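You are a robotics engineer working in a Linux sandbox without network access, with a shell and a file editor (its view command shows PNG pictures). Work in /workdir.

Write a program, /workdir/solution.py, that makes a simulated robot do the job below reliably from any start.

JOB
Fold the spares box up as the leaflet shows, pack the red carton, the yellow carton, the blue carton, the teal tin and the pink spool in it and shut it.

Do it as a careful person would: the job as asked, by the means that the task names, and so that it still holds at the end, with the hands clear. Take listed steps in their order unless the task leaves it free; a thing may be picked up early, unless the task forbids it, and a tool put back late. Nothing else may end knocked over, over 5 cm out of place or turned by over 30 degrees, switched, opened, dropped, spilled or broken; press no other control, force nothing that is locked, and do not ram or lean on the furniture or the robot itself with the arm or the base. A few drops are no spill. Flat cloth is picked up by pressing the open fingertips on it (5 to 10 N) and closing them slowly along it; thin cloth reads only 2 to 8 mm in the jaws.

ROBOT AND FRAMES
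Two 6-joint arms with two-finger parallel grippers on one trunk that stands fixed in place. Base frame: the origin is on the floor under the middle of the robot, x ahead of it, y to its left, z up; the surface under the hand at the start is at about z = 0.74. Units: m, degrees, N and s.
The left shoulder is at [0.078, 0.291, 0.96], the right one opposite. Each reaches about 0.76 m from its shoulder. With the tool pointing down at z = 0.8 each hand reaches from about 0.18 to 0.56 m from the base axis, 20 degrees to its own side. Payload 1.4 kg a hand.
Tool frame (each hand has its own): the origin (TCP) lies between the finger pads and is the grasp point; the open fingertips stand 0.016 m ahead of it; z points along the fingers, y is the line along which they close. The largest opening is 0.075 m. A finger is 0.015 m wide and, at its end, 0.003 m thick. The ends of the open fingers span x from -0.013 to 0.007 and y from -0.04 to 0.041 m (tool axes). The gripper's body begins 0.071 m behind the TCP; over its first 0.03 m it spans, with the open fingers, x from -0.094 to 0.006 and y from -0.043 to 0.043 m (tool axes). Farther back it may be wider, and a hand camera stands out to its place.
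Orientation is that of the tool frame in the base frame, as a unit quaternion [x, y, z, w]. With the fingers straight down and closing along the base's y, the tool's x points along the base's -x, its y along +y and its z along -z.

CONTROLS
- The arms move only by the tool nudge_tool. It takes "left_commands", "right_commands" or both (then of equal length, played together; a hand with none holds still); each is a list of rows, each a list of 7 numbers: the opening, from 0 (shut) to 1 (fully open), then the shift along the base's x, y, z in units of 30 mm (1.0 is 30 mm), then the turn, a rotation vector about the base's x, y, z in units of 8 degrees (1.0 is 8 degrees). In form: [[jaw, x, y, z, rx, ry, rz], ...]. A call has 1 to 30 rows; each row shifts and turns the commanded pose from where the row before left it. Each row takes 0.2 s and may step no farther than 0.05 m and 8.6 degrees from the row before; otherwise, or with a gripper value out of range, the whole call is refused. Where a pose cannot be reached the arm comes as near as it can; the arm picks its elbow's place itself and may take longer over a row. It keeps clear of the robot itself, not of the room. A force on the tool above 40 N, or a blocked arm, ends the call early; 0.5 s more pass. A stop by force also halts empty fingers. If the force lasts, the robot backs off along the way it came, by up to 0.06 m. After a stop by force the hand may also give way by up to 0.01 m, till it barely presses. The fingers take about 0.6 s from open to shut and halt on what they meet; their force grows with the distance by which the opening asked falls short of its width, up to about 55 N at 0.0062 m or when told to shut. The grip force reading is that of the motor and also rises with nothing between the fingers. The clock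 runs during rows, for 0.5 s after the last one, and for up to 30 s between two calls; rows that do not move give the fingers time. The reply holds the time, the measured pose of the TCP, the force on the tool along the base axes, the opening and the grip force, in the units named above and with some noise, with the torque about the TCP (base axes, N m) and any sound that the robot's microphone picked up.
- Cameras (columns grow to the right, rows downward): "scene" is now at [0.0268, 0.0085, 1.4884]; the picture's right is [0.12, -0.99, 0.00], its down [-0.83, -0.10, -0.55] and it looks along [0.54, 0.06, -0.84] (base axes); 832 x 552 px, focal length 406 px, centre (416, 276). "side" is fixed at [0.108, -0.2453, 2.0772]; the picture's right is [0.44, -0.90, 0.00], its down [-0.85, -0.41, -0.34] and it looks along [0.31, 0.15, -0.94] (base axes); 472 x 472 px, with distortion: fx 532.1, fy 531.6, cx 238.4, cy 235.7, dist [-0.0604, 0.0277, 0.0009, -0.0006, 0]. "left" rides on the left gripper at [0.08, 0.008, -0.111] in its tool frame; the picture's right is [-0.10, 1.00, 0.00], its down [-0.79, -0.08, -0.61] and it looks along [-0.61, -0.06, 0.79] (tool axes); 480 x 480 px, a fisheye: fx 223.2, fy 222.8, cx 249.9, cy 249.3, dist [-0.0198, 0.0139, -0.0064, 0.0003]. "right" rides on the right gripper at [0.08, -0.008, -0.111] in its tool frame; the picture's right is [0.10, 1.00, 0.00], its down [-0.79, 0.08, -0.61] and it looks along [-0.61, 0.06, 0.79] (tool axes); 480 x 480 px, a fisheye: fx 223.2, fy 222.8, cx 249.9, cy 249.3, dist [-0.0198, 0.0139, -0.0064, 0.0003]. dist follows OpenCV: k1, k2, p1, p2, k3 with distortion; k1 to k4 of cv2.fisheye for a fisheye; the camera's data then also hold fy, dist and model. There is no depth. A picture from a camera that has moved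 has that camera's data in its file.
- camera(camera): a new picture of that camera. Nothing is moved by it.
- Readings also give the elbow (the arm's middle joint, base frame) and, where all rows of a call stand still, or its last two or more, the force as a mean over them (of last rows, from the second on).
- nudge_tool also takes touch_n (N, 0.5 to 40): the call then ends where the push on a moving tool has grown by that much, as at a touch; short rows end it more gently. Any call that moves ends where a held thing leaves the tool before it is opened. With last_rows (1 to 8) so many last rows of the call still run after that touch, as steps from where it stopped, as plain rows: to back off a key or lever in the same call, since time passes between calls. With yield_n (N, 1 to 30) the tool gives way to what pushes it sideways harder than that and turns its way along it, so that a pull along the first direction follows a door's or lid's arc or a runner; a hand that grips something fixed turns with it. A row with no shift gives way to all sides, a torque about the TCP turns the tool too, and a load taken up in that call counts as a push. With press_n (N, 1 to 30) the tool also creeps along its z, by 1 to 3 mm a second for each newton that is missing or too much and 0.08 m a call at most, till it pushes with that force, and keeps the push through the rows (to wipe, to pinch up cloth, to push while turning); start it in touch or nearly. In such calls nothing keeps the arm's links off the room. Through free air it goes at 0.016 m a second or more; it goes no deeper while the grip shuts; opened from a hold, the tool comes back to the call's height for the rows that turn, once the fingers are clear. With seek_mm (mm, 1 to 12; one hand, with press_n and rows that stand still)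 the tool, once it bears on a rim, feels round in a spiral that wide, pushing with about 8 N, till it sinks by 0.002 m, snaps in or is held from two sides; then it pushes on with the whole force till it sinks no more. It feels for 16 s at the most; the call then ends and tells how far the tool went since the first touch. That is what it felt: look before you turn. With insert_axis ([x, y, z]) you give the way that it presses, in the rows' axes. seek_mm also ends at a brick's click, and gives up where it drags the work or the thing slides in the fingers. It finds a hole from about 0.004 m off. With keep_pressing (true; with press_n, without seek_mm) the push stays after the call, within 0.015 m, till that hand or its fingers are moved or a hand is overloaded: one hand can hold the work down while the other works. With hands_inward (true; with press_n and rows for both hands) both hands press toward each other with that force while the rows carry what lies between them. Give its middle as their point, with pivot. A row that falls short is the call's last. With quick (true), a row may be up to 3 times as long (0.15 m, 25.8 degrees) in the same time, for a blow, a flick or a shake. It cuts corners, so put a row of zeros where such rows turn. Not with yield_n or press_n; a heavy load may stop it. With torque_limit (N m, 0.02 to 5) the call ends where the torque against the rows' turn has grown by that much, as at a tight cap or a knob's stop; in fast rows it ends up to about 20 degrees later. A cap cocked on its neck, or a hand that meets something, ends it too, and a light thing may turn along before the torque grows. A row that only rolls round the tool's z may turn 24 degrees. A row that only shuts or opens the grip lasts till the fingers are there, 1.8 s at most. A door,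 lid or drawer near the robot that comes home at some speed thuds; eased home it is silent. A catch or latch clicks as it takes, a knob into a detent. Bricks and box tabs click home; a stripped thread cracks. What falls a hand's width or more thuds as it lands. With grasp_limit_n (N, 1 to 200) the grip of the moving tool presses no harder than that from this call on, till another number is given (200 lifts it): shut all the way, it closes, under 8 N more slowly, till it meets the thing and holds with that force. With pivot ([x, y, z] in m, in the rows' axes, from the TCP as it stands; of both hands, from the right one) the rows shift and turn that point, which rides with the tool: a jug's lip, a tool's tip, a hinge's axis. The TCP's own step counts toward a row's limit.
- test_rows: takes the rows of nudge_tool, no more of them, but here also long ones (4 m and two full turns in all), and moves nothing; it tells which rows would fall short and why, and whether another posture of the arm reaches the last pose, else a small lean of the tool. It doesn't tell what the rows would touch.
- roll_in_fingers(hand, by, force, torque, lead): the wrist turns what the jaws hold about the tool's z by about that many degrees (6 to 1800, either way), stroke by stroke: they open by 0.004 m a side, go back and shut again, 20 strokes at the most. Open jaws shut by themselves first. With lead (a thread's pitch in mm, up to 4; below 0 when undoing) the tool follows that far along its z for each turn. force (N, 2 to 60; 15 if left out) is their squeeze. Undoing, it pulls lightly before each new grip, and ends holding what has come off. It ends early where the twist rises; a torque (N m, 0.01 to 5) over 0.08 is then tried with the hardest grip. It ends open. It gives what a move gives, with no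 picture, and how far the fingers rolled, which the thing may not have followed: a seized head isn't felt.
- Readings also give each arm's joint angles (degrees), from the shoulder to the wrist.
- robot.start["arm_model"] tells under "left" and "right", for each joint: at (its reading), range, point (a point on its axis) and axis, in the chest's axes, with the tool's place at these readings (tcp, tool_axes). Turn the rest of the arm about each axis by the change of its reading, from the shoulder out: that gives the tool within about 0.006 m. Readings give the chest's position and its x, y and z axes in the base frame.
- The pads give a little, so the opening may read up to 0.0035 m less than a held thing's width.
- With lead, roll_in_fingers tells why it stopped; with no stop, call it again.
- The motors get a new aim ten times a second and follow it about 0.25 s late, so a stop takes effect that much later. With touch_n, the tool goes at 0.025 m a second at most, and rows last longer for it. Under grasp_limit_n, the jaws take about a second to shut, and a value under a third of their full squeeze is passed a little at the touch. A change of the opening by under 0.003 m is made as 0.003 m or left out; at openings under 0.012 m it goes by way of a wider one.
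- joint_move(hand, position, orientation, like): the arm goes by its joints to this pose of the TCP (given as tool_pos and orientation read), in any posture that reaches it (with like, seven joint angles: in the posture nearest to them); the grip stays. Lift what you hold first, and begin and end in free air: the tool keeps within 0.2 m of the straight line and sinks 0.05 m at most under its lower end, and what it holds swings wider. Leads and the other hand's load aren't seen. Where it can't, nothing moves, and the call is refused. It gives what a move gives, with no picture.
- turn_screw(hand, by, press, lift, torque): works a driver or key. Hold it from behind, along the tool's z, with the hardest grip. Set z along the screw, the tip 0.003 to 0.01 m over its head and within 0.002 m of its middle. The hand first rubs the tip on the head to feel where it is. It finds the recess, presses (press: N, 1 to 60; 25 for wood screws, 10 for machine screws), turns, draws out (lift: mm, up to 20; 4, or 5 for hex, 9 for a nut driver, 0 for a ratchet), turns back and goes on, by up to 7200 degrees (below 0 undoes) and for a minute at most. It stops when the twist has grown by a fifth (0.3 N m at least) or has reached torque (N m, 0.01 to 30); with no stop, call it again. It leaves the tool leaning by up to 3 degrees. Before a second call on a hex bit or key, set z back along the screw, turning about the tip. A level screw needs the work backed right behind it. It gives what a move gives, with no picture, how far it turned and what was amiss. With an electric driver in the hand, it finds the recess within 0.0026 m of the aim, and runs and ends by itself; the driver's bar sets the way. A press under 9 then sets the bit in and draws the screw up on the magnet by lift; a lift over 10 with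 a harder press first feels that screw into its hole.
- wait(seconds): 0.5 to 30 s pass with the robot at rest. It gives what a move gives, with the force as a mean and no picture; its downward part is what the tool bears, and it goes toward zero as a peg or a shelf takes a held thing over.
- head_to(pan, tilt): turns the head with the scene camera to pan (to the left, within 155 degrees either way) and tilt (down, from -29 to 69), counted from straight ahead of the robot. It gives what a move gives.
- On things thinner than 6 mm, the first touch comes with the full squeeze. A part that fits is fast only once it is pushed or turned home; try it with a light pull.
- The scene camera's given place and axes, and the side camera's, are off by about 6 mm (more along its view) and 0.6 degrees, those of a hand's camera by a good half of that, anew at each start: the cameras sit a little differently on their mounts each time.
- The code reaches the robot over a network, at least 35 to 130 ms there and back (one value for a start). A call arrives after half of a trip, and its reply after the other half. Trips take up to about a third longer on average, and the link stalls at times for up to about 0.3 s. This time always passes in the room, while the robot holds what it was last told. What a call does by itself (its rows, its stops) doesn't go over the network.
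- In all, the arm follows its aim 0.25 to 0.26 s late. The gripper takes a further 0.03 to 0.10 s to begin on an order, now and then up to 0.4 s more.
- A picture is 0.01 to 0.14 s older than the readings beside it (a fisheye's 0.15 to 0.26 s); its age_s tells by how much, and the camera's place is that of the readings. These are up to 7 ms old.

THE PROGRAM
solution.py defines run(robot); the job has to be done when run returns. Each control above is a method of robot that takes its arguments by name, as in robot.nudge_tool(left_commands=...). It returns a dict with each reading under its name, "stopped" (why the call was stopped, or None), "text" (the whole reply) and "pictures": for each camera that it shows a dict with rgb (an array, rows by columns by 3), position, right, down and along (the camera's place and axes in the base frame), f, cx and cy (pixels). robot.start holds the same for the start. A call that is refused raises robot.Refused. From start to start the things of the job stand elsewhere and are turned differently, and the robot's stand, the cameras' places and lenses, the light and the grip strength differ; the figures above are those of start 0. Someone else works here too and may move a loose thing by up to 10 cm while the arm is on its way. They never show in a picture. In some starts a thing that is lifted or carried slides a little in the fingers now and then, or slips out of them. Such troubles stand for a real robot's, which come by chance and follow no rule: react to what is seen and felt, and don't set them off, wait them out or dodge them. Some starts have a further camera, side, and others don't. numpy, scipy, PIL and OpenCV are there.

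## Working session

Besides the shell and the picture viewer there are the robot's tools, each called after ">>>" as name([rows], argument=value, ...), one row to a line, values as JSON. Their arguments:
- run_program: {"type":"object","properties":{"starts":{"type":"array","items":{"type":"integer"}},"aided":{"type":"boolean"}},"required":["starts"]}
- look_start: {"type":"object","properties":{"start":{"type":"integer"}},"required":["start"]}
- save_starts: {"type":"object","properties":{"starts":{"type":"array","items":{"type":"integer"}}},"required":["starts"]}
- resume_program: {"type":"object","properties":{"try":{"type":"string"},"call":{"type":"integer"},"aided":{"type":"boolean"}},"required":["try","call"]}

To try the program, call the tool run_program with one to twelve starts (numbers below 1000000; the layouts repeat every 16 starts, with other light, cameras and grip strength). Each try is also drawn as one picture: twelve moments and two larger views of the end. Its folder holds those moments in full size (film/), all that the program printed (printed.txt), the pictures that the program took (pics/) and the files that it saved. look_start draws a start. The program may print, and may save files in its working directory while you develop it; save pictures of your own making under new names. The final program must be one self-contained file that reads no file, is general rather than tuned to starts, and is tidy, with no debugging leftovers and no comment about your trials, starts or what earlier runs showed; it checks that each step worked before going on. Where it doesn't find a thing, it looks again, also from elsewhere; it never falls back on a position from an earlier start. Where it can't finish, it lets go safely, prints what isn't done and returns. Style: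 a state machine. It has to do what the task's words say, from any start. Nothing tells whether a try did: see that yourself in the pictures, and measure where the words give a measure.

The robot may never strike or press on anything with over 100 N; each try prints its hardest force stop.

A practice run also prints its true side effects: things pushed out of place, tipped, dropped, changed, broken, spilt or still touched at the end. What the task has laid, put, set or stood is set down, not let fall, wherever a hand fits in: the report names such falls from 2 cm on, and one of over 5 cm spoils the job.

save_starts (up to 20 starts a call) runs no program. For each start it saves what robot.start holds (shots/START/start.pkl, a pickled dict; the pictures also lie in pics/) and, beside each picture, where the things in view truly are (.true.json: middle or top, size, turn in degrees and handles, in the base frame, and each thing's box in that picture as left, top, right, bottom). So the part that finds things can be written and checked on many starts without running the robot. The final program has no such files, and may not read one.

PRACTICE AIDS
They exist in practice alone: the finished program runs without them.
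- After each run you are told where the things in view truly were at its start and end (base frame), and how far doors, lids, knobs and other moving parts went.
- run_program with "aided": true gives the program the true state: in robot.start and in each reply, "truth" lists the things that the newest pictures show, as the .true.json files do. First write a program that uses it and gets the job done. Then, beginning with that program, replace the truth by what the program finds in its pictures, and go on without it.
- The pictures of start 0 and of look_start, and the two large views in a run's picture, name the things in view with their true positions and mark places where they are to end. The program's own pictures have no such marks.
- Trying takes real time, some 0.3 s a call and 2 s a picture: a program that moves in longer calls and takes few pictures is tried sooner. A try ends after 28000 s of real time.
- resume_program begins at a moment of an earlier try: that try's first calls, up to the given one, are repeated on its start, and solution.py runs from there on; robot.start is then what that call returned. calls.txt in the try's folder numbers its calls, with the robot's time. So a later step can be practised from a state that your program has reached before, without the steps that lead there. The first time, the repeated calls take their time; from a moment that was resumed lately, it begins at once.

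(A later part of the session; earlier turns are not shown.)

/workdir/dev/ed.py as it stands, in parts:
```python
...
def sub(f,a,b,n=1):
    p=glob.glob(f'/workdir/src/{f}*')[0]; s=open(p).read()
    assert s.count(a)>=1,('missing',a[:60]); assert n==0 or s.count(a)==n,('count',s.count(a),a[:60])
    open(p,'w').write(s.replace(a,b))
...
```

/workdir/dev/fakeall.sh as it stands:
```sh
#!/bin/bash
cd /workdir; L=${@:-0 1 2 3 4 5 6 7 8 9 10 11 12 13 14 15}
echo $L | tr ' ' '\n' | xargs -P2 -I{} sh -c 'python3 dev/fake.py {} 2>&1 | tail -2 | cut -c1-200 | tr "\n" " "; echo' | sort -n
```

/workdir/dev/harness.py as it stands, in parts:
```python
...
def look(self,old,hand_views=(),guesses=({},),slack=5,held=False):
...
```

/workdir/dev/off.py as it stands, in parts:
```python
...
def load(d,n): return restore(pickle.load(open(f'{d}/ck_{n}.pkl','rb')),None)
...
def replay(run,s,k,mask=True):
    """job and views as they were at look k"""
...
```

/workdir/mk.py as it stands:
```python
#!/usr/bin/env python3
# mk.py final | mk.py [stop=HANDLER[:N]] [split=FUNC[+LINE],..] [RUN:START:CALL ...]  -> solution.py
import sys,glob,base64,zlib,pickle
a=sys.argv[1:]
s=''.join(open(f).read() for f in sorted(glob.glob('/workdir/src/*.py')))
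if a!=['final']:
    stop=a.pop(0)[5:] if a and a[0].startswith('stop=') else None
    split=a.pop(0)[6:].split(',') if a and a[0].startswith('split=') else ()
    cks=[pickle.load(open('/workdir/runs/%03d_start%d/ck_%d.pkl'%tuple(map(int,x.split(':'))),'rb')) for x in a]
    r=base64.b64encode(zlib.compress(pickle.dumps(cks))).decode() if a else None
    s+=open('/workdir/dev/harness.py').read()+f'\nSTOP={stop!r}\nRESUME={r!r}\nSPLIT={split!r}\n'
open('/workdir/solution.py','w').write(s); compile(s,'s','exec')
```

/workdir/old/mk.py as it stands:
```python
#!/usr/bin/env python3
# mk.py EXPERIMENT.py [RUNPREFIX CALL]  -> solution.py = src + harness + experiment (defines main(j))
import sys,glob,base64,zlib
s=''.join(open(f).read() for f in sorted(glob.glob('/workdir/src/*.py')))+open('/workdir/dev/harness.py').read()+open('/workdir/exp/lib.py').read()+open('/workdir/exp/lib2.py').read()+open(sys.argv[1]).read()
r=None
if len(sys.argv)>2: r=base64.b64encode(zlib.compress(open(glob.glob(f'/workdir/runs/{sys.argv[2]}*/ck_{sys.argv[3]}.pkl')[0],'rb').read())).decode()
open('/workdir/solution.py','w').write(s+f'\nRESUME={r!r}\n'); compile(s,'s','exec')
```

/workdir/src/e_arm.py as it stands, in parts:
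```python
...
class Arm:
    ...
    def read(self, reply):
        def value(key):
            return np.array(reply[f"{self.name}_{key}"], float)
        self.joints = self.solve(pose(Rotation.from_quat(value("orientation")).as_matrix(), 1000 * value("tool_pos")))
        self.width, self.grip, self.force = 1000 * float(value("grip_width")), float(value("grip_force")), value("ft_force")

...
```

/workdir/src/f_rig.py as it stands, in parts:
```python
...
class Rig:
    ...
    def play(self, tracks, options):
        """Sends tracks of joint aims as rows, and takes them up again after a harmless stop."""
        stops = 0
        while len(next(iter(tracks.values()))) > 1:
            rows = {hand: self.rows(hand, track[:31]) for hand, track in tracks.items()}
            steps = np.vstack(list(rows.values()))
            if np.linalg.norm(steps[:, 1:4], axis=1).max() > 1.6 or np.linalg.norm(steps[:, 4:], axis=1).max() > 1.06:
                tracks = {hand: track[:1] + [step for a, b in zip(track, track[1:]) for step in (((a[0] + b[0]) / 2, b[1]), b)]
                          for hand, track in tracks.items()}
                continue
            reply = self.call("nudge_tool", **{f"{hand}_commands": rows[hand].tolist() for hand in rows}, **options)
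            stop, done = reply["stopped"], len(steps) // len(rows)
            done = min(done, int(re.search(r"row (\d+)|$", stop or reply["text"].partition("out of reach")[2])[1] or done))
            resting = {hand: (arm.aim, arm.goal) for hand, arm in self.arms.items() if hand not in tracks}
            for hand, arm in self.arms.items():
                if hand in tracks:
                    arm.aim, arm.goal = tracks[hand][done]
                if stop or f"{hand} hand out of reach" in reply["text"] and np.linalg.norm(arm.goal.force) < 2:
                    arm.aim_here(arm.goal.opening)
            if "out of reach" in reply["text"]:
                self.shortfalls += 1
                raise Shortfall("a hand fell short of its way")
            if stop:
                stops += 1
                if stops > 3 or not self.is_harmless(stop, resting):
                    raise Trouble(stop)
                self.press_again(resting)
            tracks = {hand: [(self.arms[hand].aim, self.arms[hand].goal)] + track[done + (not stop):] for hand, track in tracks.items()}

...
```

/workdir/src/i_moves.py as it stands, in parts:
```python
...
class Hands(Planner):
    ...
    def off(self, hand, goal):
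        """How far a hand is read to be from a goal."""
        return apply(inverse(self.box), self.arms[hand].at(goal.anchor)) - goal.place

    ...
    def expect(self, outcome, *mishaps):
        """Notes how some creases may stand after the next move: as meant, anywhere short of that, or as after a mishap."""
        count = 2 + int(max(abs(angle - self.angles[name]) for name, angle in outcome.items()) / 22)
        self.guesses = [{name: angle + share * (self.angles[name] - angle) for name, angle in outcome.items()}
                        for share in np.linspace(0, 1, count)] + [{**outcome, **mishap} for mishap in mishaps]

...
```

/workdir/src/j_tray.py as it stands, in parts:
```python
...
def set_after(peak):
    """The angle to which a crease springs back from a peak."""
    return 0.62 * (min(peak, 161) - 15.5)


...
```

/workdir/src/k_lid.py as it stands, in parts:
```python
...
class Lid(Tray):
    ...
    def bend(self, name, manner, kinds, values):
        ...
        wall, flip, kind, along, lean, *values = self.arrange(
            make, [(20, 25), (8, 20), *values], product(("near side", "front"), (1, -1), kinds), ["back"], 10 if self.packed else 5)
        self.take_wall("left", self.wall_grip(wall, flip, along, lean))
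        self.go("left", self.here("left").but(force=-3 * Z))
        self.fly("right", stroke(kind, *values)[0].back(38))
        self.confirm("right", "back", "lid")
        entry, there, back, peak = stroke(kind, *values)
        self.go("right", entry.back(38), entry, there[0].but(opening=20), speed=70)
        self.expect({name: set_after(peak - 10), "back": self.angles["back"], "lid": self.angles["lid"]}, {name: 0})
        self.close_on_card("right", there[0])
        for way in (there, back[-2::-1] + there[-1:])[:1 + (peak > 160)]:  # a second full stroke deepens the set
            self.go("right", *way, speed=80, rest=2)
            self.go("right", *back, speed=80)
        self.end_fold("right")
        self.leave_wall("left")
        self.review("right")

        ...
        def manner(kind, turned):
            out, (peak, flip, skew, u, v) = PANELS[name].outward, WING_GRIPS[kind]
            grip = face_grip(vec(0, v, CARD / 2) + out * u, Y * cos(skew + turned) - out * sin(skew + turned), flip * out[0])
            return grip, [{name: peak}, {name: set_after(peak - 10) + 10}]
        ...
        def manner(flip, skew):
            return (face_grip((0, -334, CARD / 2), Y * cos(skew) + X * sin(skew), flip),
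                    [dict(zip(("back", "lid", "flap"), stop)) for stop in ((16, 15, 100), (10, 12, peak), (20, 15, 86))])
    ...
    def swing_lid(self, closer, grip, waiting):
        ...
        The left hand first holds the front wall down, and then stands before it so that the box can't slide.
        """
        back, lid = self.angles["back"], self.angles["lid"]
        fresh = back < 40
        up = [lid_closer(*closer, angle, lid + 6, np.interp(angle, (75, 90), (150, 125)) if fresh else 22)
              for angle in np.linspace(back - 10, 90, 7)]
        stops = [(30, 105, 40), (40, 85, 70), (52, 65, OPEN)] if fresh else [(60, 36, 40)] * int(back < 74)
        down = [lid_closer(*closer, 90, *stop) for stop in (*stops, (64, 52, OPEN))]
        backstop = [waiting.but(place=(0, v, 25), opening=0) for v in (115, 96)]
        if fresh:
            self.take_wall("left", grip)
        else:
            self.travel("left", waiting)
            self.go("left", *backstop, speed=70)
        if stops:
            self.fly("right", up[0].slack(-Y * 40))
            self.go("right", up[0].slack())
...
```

```bash
cd /workdir && cat dev/ed.py && cat dev/vl.py && cat dev/harness.py && cat sm && ls runs | tail -5
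```

```text
import glob
def sub(f,a,b,n=1):
    p=glob.glob(f'/workdir/src/{f}*')[0]; s=open(p).read()
    assert s.count(a)>=1,('missing',a[:60]); assert n==0 or s.count(a)==n,('count',s.count(a),a[:60])
    open(p,'w').write(s.replace(a,b))
def between(f,a,b,new):
    """replace from the start of a up to (not including) b"""
    p=glob.glob(f'/workdir/src/{f}*')[0]; s=open(p).read(); i=s.index(a); k=s.index(b,i+1) if b else len(s)
    open(p,'w').write(s[:i]+new+s[k:])
# vl.py RUN:START:LOOK ... : views with the true shape overlaid
import sys; A=sys.argv[1:]
exec(open('/workdir/dev/off.py').read())
ims=[]
for a in A:
    r,s,k=map(int,a.split(':')); j,V,L=replay(r,s,k)
    ims+=[overlay(p,inverse(L['after'])@c,None) for p,c in V[:2]]
grid(ims,2)

# ================= development harness
import pickle, base64, zlib, traceback, sys, time
np.set_printoptions(precision=1,suppress=True,linewidth=200)
LOG=open('log.txt','w')
def log(*a): print(*a,file=LOG,flush=True)
TN={'right side':'near side','left side':'far side','right front ear':'near front ear','left front ear':'far front ear','right back ear':'near back ear','left back ear':'far back ear','front wall':'front','wall top':'top','inner wall':'inner','back wall':'back','lid':'lid','right lid wing':'near wing','left lid wing':'far wing','lid flap':'flap'}
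AB={'near side':'Sn','far side':'Sf','near front ear':'FEn','far front ear':'FEf','near back ear':'BEn','far back ear':'BEf','front':'FW','top':'WT','inner':'IW','back':'BW','lid':'L','near wing':'Wn','far wing':'Wf','flap':'Fl'}
SPLIT=()
class DEV:
    n=0; T={}; cur={}; job=None; t=0; looks=[]; npic=0; said={}; seen=Counter(); calls=[]
class Halt(BaseException): pass
def I(v): return '['+' '.join(x if isinstance(x,str) else '%d'%round(float(x)) for x in v)+']'
def tangles(T=None): return {TN[k[11:]]:t['now'] for k,t in (DEV.T if T is None else T).items() if 'now' in t}
def tbox():
    b=DEV.T['spares box']; return pose(turn(Z*(b['yaw']+180)),1000*np.array(b['centre'])-Z*1.5)
def truth(all=False):
    if 'spares box' not in DEV.T: return ''
    d={AB[n]:'%.0f'%a for n,a in tangles().items()}; b=DEV.T['spares box']
    d['box']=I([*tbox()[:2,3],wrap(b['yaw']+180)])+(' tilt%d'%b['tilt'] if b['tilt'] else '')
    s=' '.join(f'{k}={v}' for k,v in d.items() if v not in('0','-0') and (all or DEV.said.get(k)!=v)); DEV.said=d; return s
def infer(c):
    b=c.get('spares box') or DEV.T.get('spares box'); p='spares box '
    if not b or b['tilt']>1: return
    B=inverse(pose(turn(Z*(b['yaw']+180)),1000*np.array(b['centre'])))
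    obs=[(apply(B,1000*np.array(c[p+n][k]))[1:],L) for n,k,L in (('lid flap','pivot',172),('lid','centre',86),('left lid wing','centre',89),('right lid wing','centre',89)) if p+n in c and ('wing' not in n or abs(c[p+n]['now'])<2)]
    if not obs or (p+'lid' in c and p+'back wall' in c): return
    def f(x): return np.r_[np.concatenate([o-vec(-91.5-49.5*cos(x[0])-L*cos(x.sum()),49.5*sin(x[0])+L*sin(x.sum())) for o,L in obs]),[10*(v-c[p+n]['now']) for v,n in zip(x,('back wall','lid')) if p+n in c]]
    for v,n in zip(least_squares(f,[50,40]).x,('back wall','lid')):
        if obs[0][0][1]>30: c.setdefault(p+n,dict(now=v,guess=True))
def patch(cls):
    def deco(f):
        old=getattr(cls,f.__name__); setattr(cls,f.__name__,lambda self,*a,**k:f(self,lambda *b,**c:old(self,*b,**c),*a,**k))
    return deco
@patch(Rig)
def call(self,old,control,**kw):
    DEV.n+=1; r=old(control,**kw); DEV.t=r.get('time_s',DEV.t)
    if 'truth' in r: DEV.cur={t['name']:t for t in r['truth']}; infer(DEV.cur); DEV.T.update(DEV.cur)
    if control=='camera': DEV.npic+=1
    else:
        ex=[l[:170] for l in r['text'].split('\n') if l and not l.startswith(('time_s','left_','right_','chest','head','left joints','right joints','stops so'))]
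        if ex: log('!',DEV.n,ex)
        DEV.calls.append((DEV.n,control,kw,{k:v for k,v in r.items() if k not in('pictures','truth')}))
    return r
@patch(Rig)
def picture(self,old,camera):
    p=old(camera); p.index=DEV.npic-1; return p
@patch(Hands)
def go(self,old,hand,*goals,**k):
    f=sys._getframe(2)
    if f'{f.f_code.co_name}+{f.f_lineno-f.f_code.co_firstlineno}' in SPLIT or f.f_code.co_name in SPLIT:
        for g in goals[:-1]:
            old(hand,g,**{**k,'rest':0}); a=self.arms[hand]; log('     .',hand[0].upper()+I(g.place),'off'+I(self.off(hand,g)),'F'+I(a.force@self.box[:3,:3]),'w%.1f'%a.width,truth())
        goals=goals[-1:]
    try: old(hand,*goals,**k)
    finally:
        a=self.arms[hand]; log('   ',DEV.n,f'{f.f_code.co_name}+{f.f_lineno-f.f_code.co_firstlineno}',hand[0].upper()+I(goals[-1].place),'off'+I(self.off(hand,goals[-1])),'F'+I(a.force@self.box[:3,:3]),'w%.1f g%.0f'%(a.width,a.grip),truth())
@patch(Hands)
def go_both(self,old,l,r,**k):
    f=sys._getframe(2)
    try: old(l,r,**k)
    finally: log('   ',DEV.n,f'{f.f_code.co_name}+{f.f_lineno-f.f_code.co_firstlineno}',*(h[0].upper()+I(g.place)+'off'+I(self.off(h,g))+'F'+I(self.arms[h].force@self.box[:3,:3]) for h,g in zip(HANDS,(l,r))),truth())
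@patch(Watch)
def fit(self,old,views,*a,**k):
    DEV.fit=old(views,*a,**k); DEV.fits+=1
    if DEV.fits==1: DEV.views=[(p.index,c) for p,c in views]
    return DEV.fit
@patch(Watch)
def look(self,old,hand_views=(),guesses=({},),slack=5,held=False):
    before,ang,t=self.box,dict(self.angles),time.process_time(); DEV.fits=0; DEV.fit=None
    try: old(hand_views,guesses,slack,held)
    finally:
        if DEV.fit:
            ta=tangles(); d=inverse(before)@self.box; e=''
            if DEV.T: e=inverse(tbox())@self.box; e='err'+I([*(self.box-tbox())[:2,3],bearing(e[:3,0])])
            DEV.looks.append(dict(n=DEV.n,views=DEV.views,box=before,angles=ang,guesses=list(guesses),slack=slack,T=dict(DEV.T),cur=tangles(DEV.cur),after=self.box))
            log('#' if len(guesses)>1 else '   ',DEV.n,'look',len(DEV.looks)-1,DEV.fit.matched,'%.2f'%DEV.fit.share,'d'+I([*d[:2,3],bearing(d[:3,0])]),e,' '.join('%s %.0f(%.0f)'%(AB[n],self.angles[n],ta.get(n,np.nan)) for n in guesses[0]),'%.0fs'%(time.process_time()-t))
@patch(Planner)
def hand_faults(self,old,*a):
    DEV.faults=old(*a); return DEV.faults
_Plan=Plan
class Plan(_Plan):
    def __init__(self,*a):
        super().__init__(*a); self.faults={''.join(map(str,k))[:1]+str(k[1]) if isinstance(k,tuple) else k:round(float(v.max())) for k,v in DEV.faults.items() if v.max()>1.5}
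@patch(Planner)
def choose(self,old,make,*a,**k):
    t=time.process_time(); p=old(make,*a,**k); free=len(a)>3
    line=' '.join(map(str,(make.__qualname__.split('.')[-3 if '.' in make.__qualname__ else 0],*(a[2][:1] if len(a)>2 else ()),'%.1f/%.0f'%(p.cost,p.fault),I(p.values),'at',I([*p.box[:2,3],bearing(p.box[:3,0])]),p.faults or '')))
    if not free: DEV.plan=line
    log('    plan','free'*free,line,'%.0fs'%(time.process_time()-t)); return p
@patch(Hands)
def arrange(self,old,*a,**k):
    n=DEV.n
    try: return old(*a,**k)
    finally: log('=',DEV.plan,'moved'*(DEV.n>n))
@patch(Hands)
def calibrate(self,old,hand,seed):
    ok=old(hand,seed); log('#',DEV.n,'cal',hand,ok,DEV.cal,self.arms[hand].errors); return ok
@patch(Arm)
def calibrate(self,old,views,marks):
    r=old(views,marks); DEV.cal=len(views),round(r,2); return r
_find_spare=find_spare
def find_spare(name,picture,*a):
    s=_find_spare(name,picture,*a); j=DEV.job; t=DEV.T.get(name); e=''
    if s and t:
        l=inverse(j.box)@s.frame; e='err'+I([*(l[:3,3]-apply(inverse(tbox()),1000*np.array(t['centre'])))[:2],0 if SPARES[name].round else wrap(bearing(l[:3,0])-t['yaw']+bearing(tbox()[:3,0]),180)])
    log('    spare',picture.index,'hand'*picture.fisheye,name,s and (I(apply(inverse(j.box),s.frame[:3,3])[:2])+' %.2f h%d'%(s.match,s.size[2])),e); return s
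def plain(o):
    if isinstance(o,State): return ('#state',o.name)
    if isinstance(o,(Goal,Arm,Table,Sighting)): return ('#obj',type(o).__name__,plain(vars(o)))
    if type(o) is dict: return {k:plain(v) for k,v in o.items()}
    if type(o) is tuple: return tuple(map(plain,o))
    if isinstance(o,np.ndarray) and o.size>9999: return ('#big',np.int16(o[::2,::2]*8))
    return o
def unplain(o):
    if isinstance(o,tuple) and o and isinstance(o[0],str):
        if o[0]=='#state': return State[o[1]]
        if o[0]=='#big': return ndimage.map_coordinates(o[1]/8,np.indices(Table.SIZE)/2,order=1,mode='nearest')
        if o[0]=='#obj': x=object.__new__(globals()[o[1]]); vars(x).update(unplain(o[2])); return x
    if type(o) is dict: return {k:unplain(v) for k,v in o.items()}
    if type(o) is tuple: return tuple(map(unplain,o))
    return o
def checkpoint(j):
    pickle.dump(dict(n=DEV.n,t=DEV.t,T=DEV.T,job=plain({k:v for k,v in vars(j).items() if k not in('rig','turns')}),rig={k:v for k,v in vars(j.rig).items() if k not in('robot','arms')}),open(f'ck_{DEV.n}.pkl','wb'))
def restore(s,robot):
    j=object.__new__(Job); vars(j).update(unplain(s['job'])); j.rig=object.__new__(Rig); vars(j.rig).update(s['rig'],shortfalls=0,robot=robot,arms=j.arms); DEV.n=s['n']; DEV.T=s['T']; DEV.job=j; j.turns=Counter(); j.rigid=tuple(TRAY)*(list(State).index(j.stage)>6); j.angles.update({n:TRAY[n] for n in j.rigid}); return j
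def wrap_state(name):
    old=getattr(Job,name)
    def new(self):
        if name!='recover' and DEV.n!=getattr(DEV,'ck',-1): checkpoint(self); DEV.ck=DEV.n
        log('@',DEV.n,name,'t=%.0f'%DEV.t)
        DEV.seen[name]+=1
        if any(x in(name,f'{name}:{DEV.seen[name]}') for x in (STOP or '').split(',')): raise Halt
        try: return old(self)
        except Trouble as e:
            log('# TROUBLE',e,'<'.join(f.name for f in traceback.extract_tb(e.__traceback__)[:1:-1] if f.name!='<lambda>')); raise
    setattr(Job,name,new)
for name in 'survey calibrate_arms sides ears front_wall inner_wall tabs lid wings flap pack shut recover'.split(): wrap_state(name)
def run(robot):
    def unlike(s): return sum(np.abs(np.subtract(t['centre'],s['T'][t['name']].get('centre',t['centre']))).sum() for t in robot.start['truth'] if t['name'] in s['T'] and 'centre' in t) if 'truth' in robot.start else abs(s.get('t',0)-robot.start.get('time_s',0))
    j=DEV.job=restore(min(pickle.loads(zlib.decompress(base64.b64decode(RESUME))),key=unlike),robot) if RESUME else Job(robot)
    try: j.run()
    except Halt: pass
    except Exception as e: log('# CRASH',' < '.join(f'{f.name}:{f.lineno}' for f in traceback.extract_tb(e.__traceback__)[:0:-1]),repr(e))
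    log('# END',DEV.n,'t=%.0f'%DEV.t,'cpu %.0f'%time.process_time(),j.stage.name,truth(True))
    pickle.dump(DEV.looks,open('looks.pkl','wb')); pickle.dump(DEV.calls,open('calls.pkl','wb'))
#!/usr/bin/env python3
# sm RUN: one line per start with each attempt's outcome (estimate(truth) only where they differ)
import sys,glob,re
for d in sorted(glob.glob('/workdir/runs/%03d_*'%int(sys.argv[1]))):
    if sys.argv[2:] and d.split('start')[1] not in sys.argv[2:]: continue
    out=[]
    for l in open(d+'/log.txt'):
        w=l.split()
        if l.startswith('#') and w[2:3]==['look']:
            a=re.findall(r'(\w+) (-?\d+)\((\S+)\)',l); out.append(','.join(n+e+(f'({t})' if t!='nan' and abs(int(e)-int(t))>4 else '') for n,e,t in a[:1 if a[0][0][0]=='S' else 3]))
        elif 'TROUBLE' in l or 'CRASH' in l: out.append('<<'+l[10:].strip()[:50]+'..'+l.strip()[-32:]+'>>')
        elif l.startswith('!') and 'left the tool' not in l: out.append('!'+w[1]+('click' if 'click' in l else l[l.index('['):][:70] if 'heard' in l or 'force' in l else ''))
        elif l.startswith('=') and (m:=re.search(r'([\d.]+)/(\d+)',l)):
            out.append('~'*('moved' in l)+(w[2][0].upper() if 'pack' in w[1] else '')+(f'{{{w[1]} f{m[2]}}}' if int(m[2])>3 else ''))
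        elif 'END' in l: out.append(' '.join(w[1:7]))
    print(d.split('start')[1]+':',re.sub(' +',' ',' '.join(out)))
097_start34
097_start35
097_start43
097_start47
098_start17
```

```bash
cd /workdir && python3 - <<'E'
exec(open('dev/ed.py').read())
sub('k_','''        self.expect({name: set_after(peak - 10), "back": self.angles["back"], "lid": self.angles["lid"]}, {name: 0})''',
'''        left_at = {**self.angles, **manner(kind, 0)[1][-1]}
        self.expect({name: set_after(peak - 10), "back": left_at["back"], "lid": left_at["lid"]}, {name: 0})''')
sub('k_','for v in (115, 96)]','for v in (115, 100)]')
sub('f_','if stops > 3 or','if stops > 5 or')
E
cat dev/off.py | head -60; grep -n "look" runs/098_start17/log.txt | head -20
```

```text
# offline: load src + harness
import os,glob,pickle,time,json
os.environ['OMP_NUM_THREADS']=os.environ['OPENBLAS_NUM_THREADS']='1'
os.makedirs('/tmp/off',exist_ok=True); os.chdir('/tmp/off')
for f in sorted(glob.glob('/workdir/src/*.py'))+['/workdir/dev/harness.py']: exec(compile(open(f).read(),f,'exec'))
STOP=None
def log(*a): print(*a)
def rundir(run,s='*'): return glob.glob(f'/workdir/runs/{run:03d}_start{s}')[0]
def load(d,n): return restore(pickle.load(open(f'{d}/ck_{n}.pkl','rb')),None)
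def pic(d,i):
    fs=sorted((f for f in glob.glob(d+'/pics/*.png') if not os.path.basename(f).startswith('000')),key=lambda f:int(os.path.basename(f).split('_')[0]))
    p=Picture({**json.load(open(fs[i][:-3]+'json')),'rgb':cv2.imread(fs[i])[...,::-1]}); p.index=i; return p
def grid(ims,n):
    ims=[cv2.resize(i,ims[0].shape[1::-1]) for i in ims]; ims+=[ims[0]*0]*(-len(ims)%n)
    cv2.imwrite('/tmp/a.png',np.vstack([np.hstack(ims[i:i+n]) for i in range(0,len(ims),n)]))
def overlay(p,cam,angles,S=1.6,color=(0,255,0)):
    """cam: pose in box frame"""
    im=cv2.resize(p.rgb,None,fx=S,fy=S,interpolation=cv2.INTER_CUBIC); im=(255*(im/255.)**0.8).astype(np.uint8); v=inverse(cam)
    if angles is not None:
        fr=panel_frames(angles); eye=cam[:3,3]
        pts=np.vstack([apply(fr[n],np.linspace(a,b,int(np.linalg.norm(a-b)/8)+2)) for n,P in PANELS.items() for a,b in zip(P.outline,np.roll(P.outline,-1,0))])
        pts=pts[Solid(angles).cast(eye,unit(pts-eye))[0]>np.linalg.norm(pts-eye,axis=1)-9]
        for q in ((p.pixels(apply(v,pts))+.5)*S-.5): cv2.circle(im,tuple((q*16).astype(int).tolist()),12,color,-1,cv2.LINE_AA,4)
    if p.fisheye: return np.ascontiguousarray(im[::-1,::-1,::-1][int(110*S):])
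    c=(p.pixels(apply(v,vec(0,-60,40)))*S).astype(int); im=np.pad(im,((900,900),(900,900),(0,0))); h,w=int(135*S),int(175*S)
    return cv2.resize(np.ascontiguousarray(im[c[1]+900-h:c[1]+900+h,c[0]+900-w:c[0]+900+w,::-1]),(int(480*S),int(480*S)-int(110*S)))
def replay(run,s,k,mask=True):
    """job and views as they were at look k"""
    d=rundir(run,s); L=pickle.load(open(d+'/looks.pkl','rb'))[k]
    j=load(d,max(n for n in (int(re.search(r'ck_(\d+)',f)[1]) for f in glob.glob(d+'/ck_*')) if n<=L['n']))
    rep=[r for n,c,kw,r in pickle.load(open(d+'/calls.pkl','rb')) if n<=L['n']][-1]
    V=[(pic(d,i),c) for i,c in L['views']]
    for a in j.arms.values():
        a.read(rep)
        if mask: V[0][0].hide(apply(inverse(V[0][1]),a.balls(a.joints[None],[a.width],a.errors)[0]),RADII)
    j.box,j.angles=L['box'],dict(L['angles']); j.rigid=TRAY if list(State).index(j.stage)>6 and 'front' not in L['guesses'][0] else {}; j.angles.update(j.rigid); j.view=lambda c:V[0]; DEV.T=L['T']; DEV.n=L['n']
    return j,V,L
7:    771 look 0 148 0.90 d[0 1 0] err[1 -7 -1]  0s
12:    779 look 1 199 0.94 d[-2 -2 -1] err[0 -7 0]  0s
20:    783 look 2 198 0.95 d[0 0 0] err[0 -8 0]  0s
24:    790 look 3 110 0.89 d[1 -1 0] err[0 -7 0] BW 50(49) L 49(50) 0s
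33:# 803 look 4 108 0.73 d[-1 -2 -1] err[0 -8 0] Fl 73(59) BW 53(6) L 54(31) 4s
45:    807 look 5 142 0.77 d[0 0 0] err[0 -8 0]  0s
50:    815 look 6 137 0.67 d[3 -3 0] err[1 -8 -1]  4s
71:    plan  look_out 0.0/0 [-45 20 0 170 130] at [399 -165 -3]  0s
72:# 835 look 7 240 0.94 d[-2 28 3] err[0 -7 -1] BW 40(41) L 50(48) Fl 71(73) Wf 90(89) Wn 89(90) 1s
83:# 846 look 8 140 0.88 d[0 -3 0] err[-1 -7 -1] BW 89(90) L 77(75) Fl 69(72) 1s
85:# 849 look 9 129 0.88 d[0 2 0] err[0 -5 -1] BW 85(86) L 69(68) Fl 74(72) 3s
98:# 863 look 10 160 0.92 d[0 -3 0] err[0 -8 -1] BW 90(90) L 81(81) Fl 90(96) 1s
103:# 871 look 11 177 0.92 d[0 2 0] err[0 -6 -1] BW 88(90) L 92(92) Fl 88(88) Wf 90(88) Wn 89(90) 1s
```

```bash
cd /workdir && cat > /tmp/t1.py <<'E'
exec(open('/workdir/dev/off.py').read())
def test(r,s,k):
    j,V,L=replay(r,s,k)
    g=L['guesses']; a=dict(j.angles)
    j.expect({'flap':g[0]['flap'],'back':20,'lid':15},{'flap':0})
    try: j.look(V[1:],j.guesses[:2],L['slack'])
    except Trouble as e: print(e)
test(98,17,4)
for d in sorted(glob.glob('/workdir/runs/097_*')):
    s=int(d.split('start')[1])
    for k,L in enumerate(pickle.load(open(d+'/looks.pkl','rb'))):
        if list(L['guesses'][0])==['flap','back','lid']: print(s,end=' '); test(97,s,k)
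E
python3 /tmp/t1.py
```

```text
# 803 look 0 17 0.17 d[0 0 0] err[0 -5 1] Fl 51(59) BW 50(6) L 49(31) 5s
the box doesn't look as it should
16 # 527 look 1 256 0.95 d[-1 2 0] err[-4 -10 -1] Fl 74(74) BW 24(25) L 9(8) 1s
17 # 565 look 2 260 0.96 d[1 1 0] err[0 -8 0] Fl 74(75) BW 24(25) L 8(7) 1s
18 # 538 look 3 278 0.98 d[1 1 0] err[0 1 1] Fl 74(75) BW 23(24) L 9(8) 1s
19 # 637 look 4 170 0.98 d[0 1 0] err[1 -5 -1] Fl 75(75) BW 23(24) L 8(8) 1s
29 # 576 look 5 166 0.98 d[-1 1 0] err[-2 -11 -1] Fl 74(75) BW 22(23) L 8(7) 1s
31 # 563 look 6 262 0.95 d[-1 1 0] err[8 4 0] Fl 75(75) BW 25(26) L 7(7) 1s
32 # 549 look 7 255 0.95 d[0 0 0] err[7 -7 0] Fl 73(75) BW 25(26) L 8(7) 1s
34 # 529 look 8 246 0.95 d[1 1 0] err[-3 3 0] Fl 73(75) BW 23(24) L 9(7) 1s
35 # 566 look 9 248 0.98 d[1 1 0] err[6 0 0] Fl 74(75) BW 23(24) L 9(7) 1s
43 # 595 look 10 268 0.97 d[-1 0 0] err[4 -1 0] Fl 75(75) BW 22(23) L 8(8) 1s
47 # 587 look 11 197 0.93 d[0 1 0] err[1 -5 0] Fl 74(75) BW 22(24) L 9(7) 1s
```

```bash
cd /workdir && python3 dev/vl.py 98:17:4 && sed -n 24,36p runs/098_start17/log.txt | cut -c1-200
```

```text
    790 look 3 110 0.89 d[1 -1 0] err[0 -7 0] BW 50(49) L 49(50) 0s
    791 bend+26 R[0 -77 220] off[0 -1 -4] F[0 0 0] w19.8 g0 
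    792 close_on_card+1 R[0 -77 220] off[0 -1 -3] F[-1 0 0] w2.1 g33 L=55 BW=46
    794 bend+30 R[0 -282 76] off[1 1 0] F[-2 0 0] w2.1 g33 Fl=139 L=22 box=[384 -149 24]
    795 bend+31 R[0 -270 133] off[2 2 -2] F[1 1 -2] w2.1 g33 Fl=82 L=32 BW=6
    796 leave_card+2 R[0 -270 133] off[0 1 -2] F[1 0 -1] w24.3 g0 Fl=73
    797 leave_card+3 R[-24 -256 157] off[1 1 -1] F[0 1 -1] w24.3 g0 
    798 leave_wall+1 L[32 89 22] off[0 -1 2] F[-1 0 0] w35.7 g0 WT=87 IW=92 FW=89
    799 rise+5 L[32 89 70] off[2 -1 -1] F[3 -7 -1] w35.7 g0 
# 803 look 4 108 0.73 d[-1 -2 -1] err[0 -8 0] Fl 73(59) BW 53(6) L 54(31) 4s
@ 803 flap t=1852
@ 803 pack t=1852
    spare 11  red carton [9 30] 0.62 h22 err[0 0 -1]
```

View /tmp/a.png

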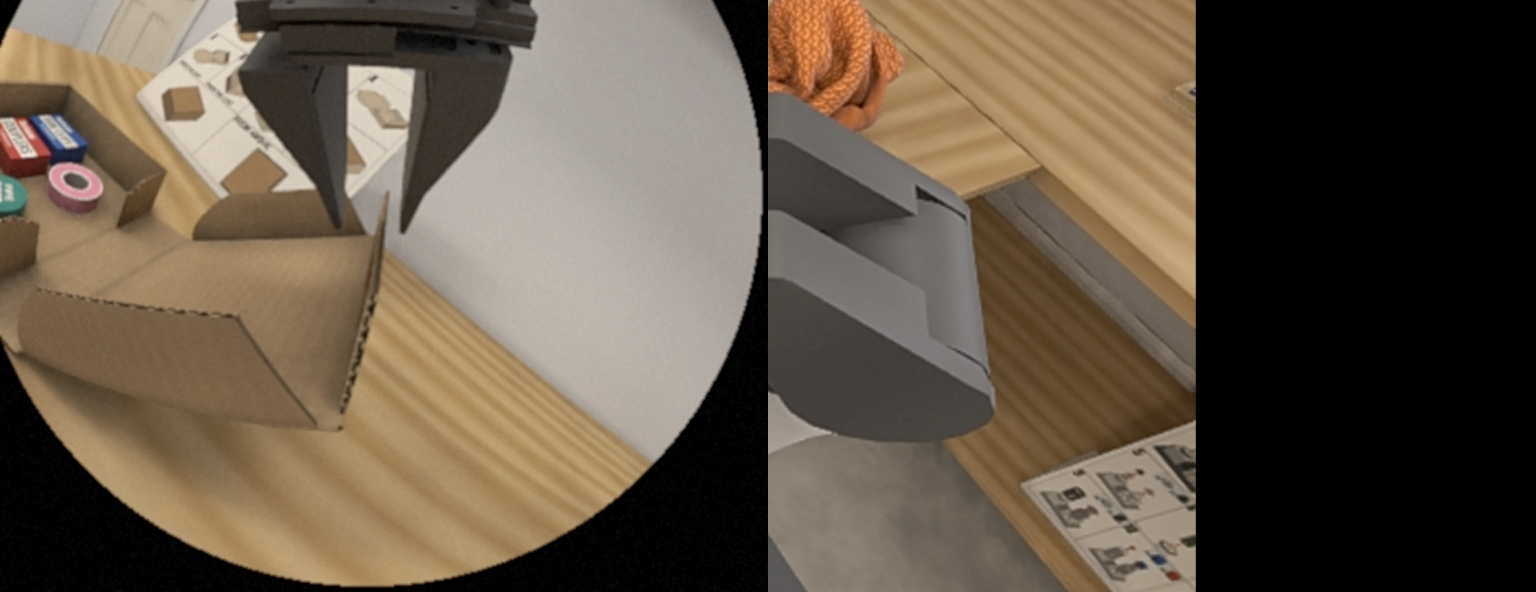

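```bash
cd /workdir && ls runs/098_start17/pics/*.png | xargs -n1 basename | tr '\n' ' '; python3 - <<'E'
import pickle
print([[i for i,c in L['views']] for L in pickle.load(open('/workdir/runs/098_start17/looks.pkl','rb'))])
E
```

```text
834_scene.png 836_left.png 837_scene.png 843_left.png 845_scene.png 846_scene.png 848_left.png 849_scene.png 855_right.png 856_scene.png 867_right.png 869_scene.png 870_scene.png 872_left.png 873_scene.png 879_left.png 881_scene.png 882_scene.png 899_left.png 901_scene.png 911_left.png 912_scene.png 914_left.png 915_scene.png 928_left.png 929_scene.png 935_left.png 937_scene.png 938_scene.png [[1, 0], [3, 2], [6, 5], [8, 7], [10, 9], [13, 12], [15, 14], [18, 17], [20, 19], [22, 21], [24, 23], [26, 25]]
```

```bash
cd /workdir && for e in png json; do mv runs/098_start17/pics/834_scene.$e runs/098_start17/pics/000_scene.$e; done; sed -i '/^for d in/,$d' /tmp/t1.py; python3 /tmp/t1.py; ./mk.py; time dev/fakeall.sh 3 2>&1 | tail -5
```

```text
# 803 look 0 231 0.92 d[-1 -2 -1] err[0 -8 0] Fl 59(59) BW 9(6) L 29(31) 1s
The box is folded, packed and shut. 3 [398 -147] SHUT calls 473 t=1402 cpu 116 
real	1m56.954s
user	1m56.744s
sys	0m0.077s
```

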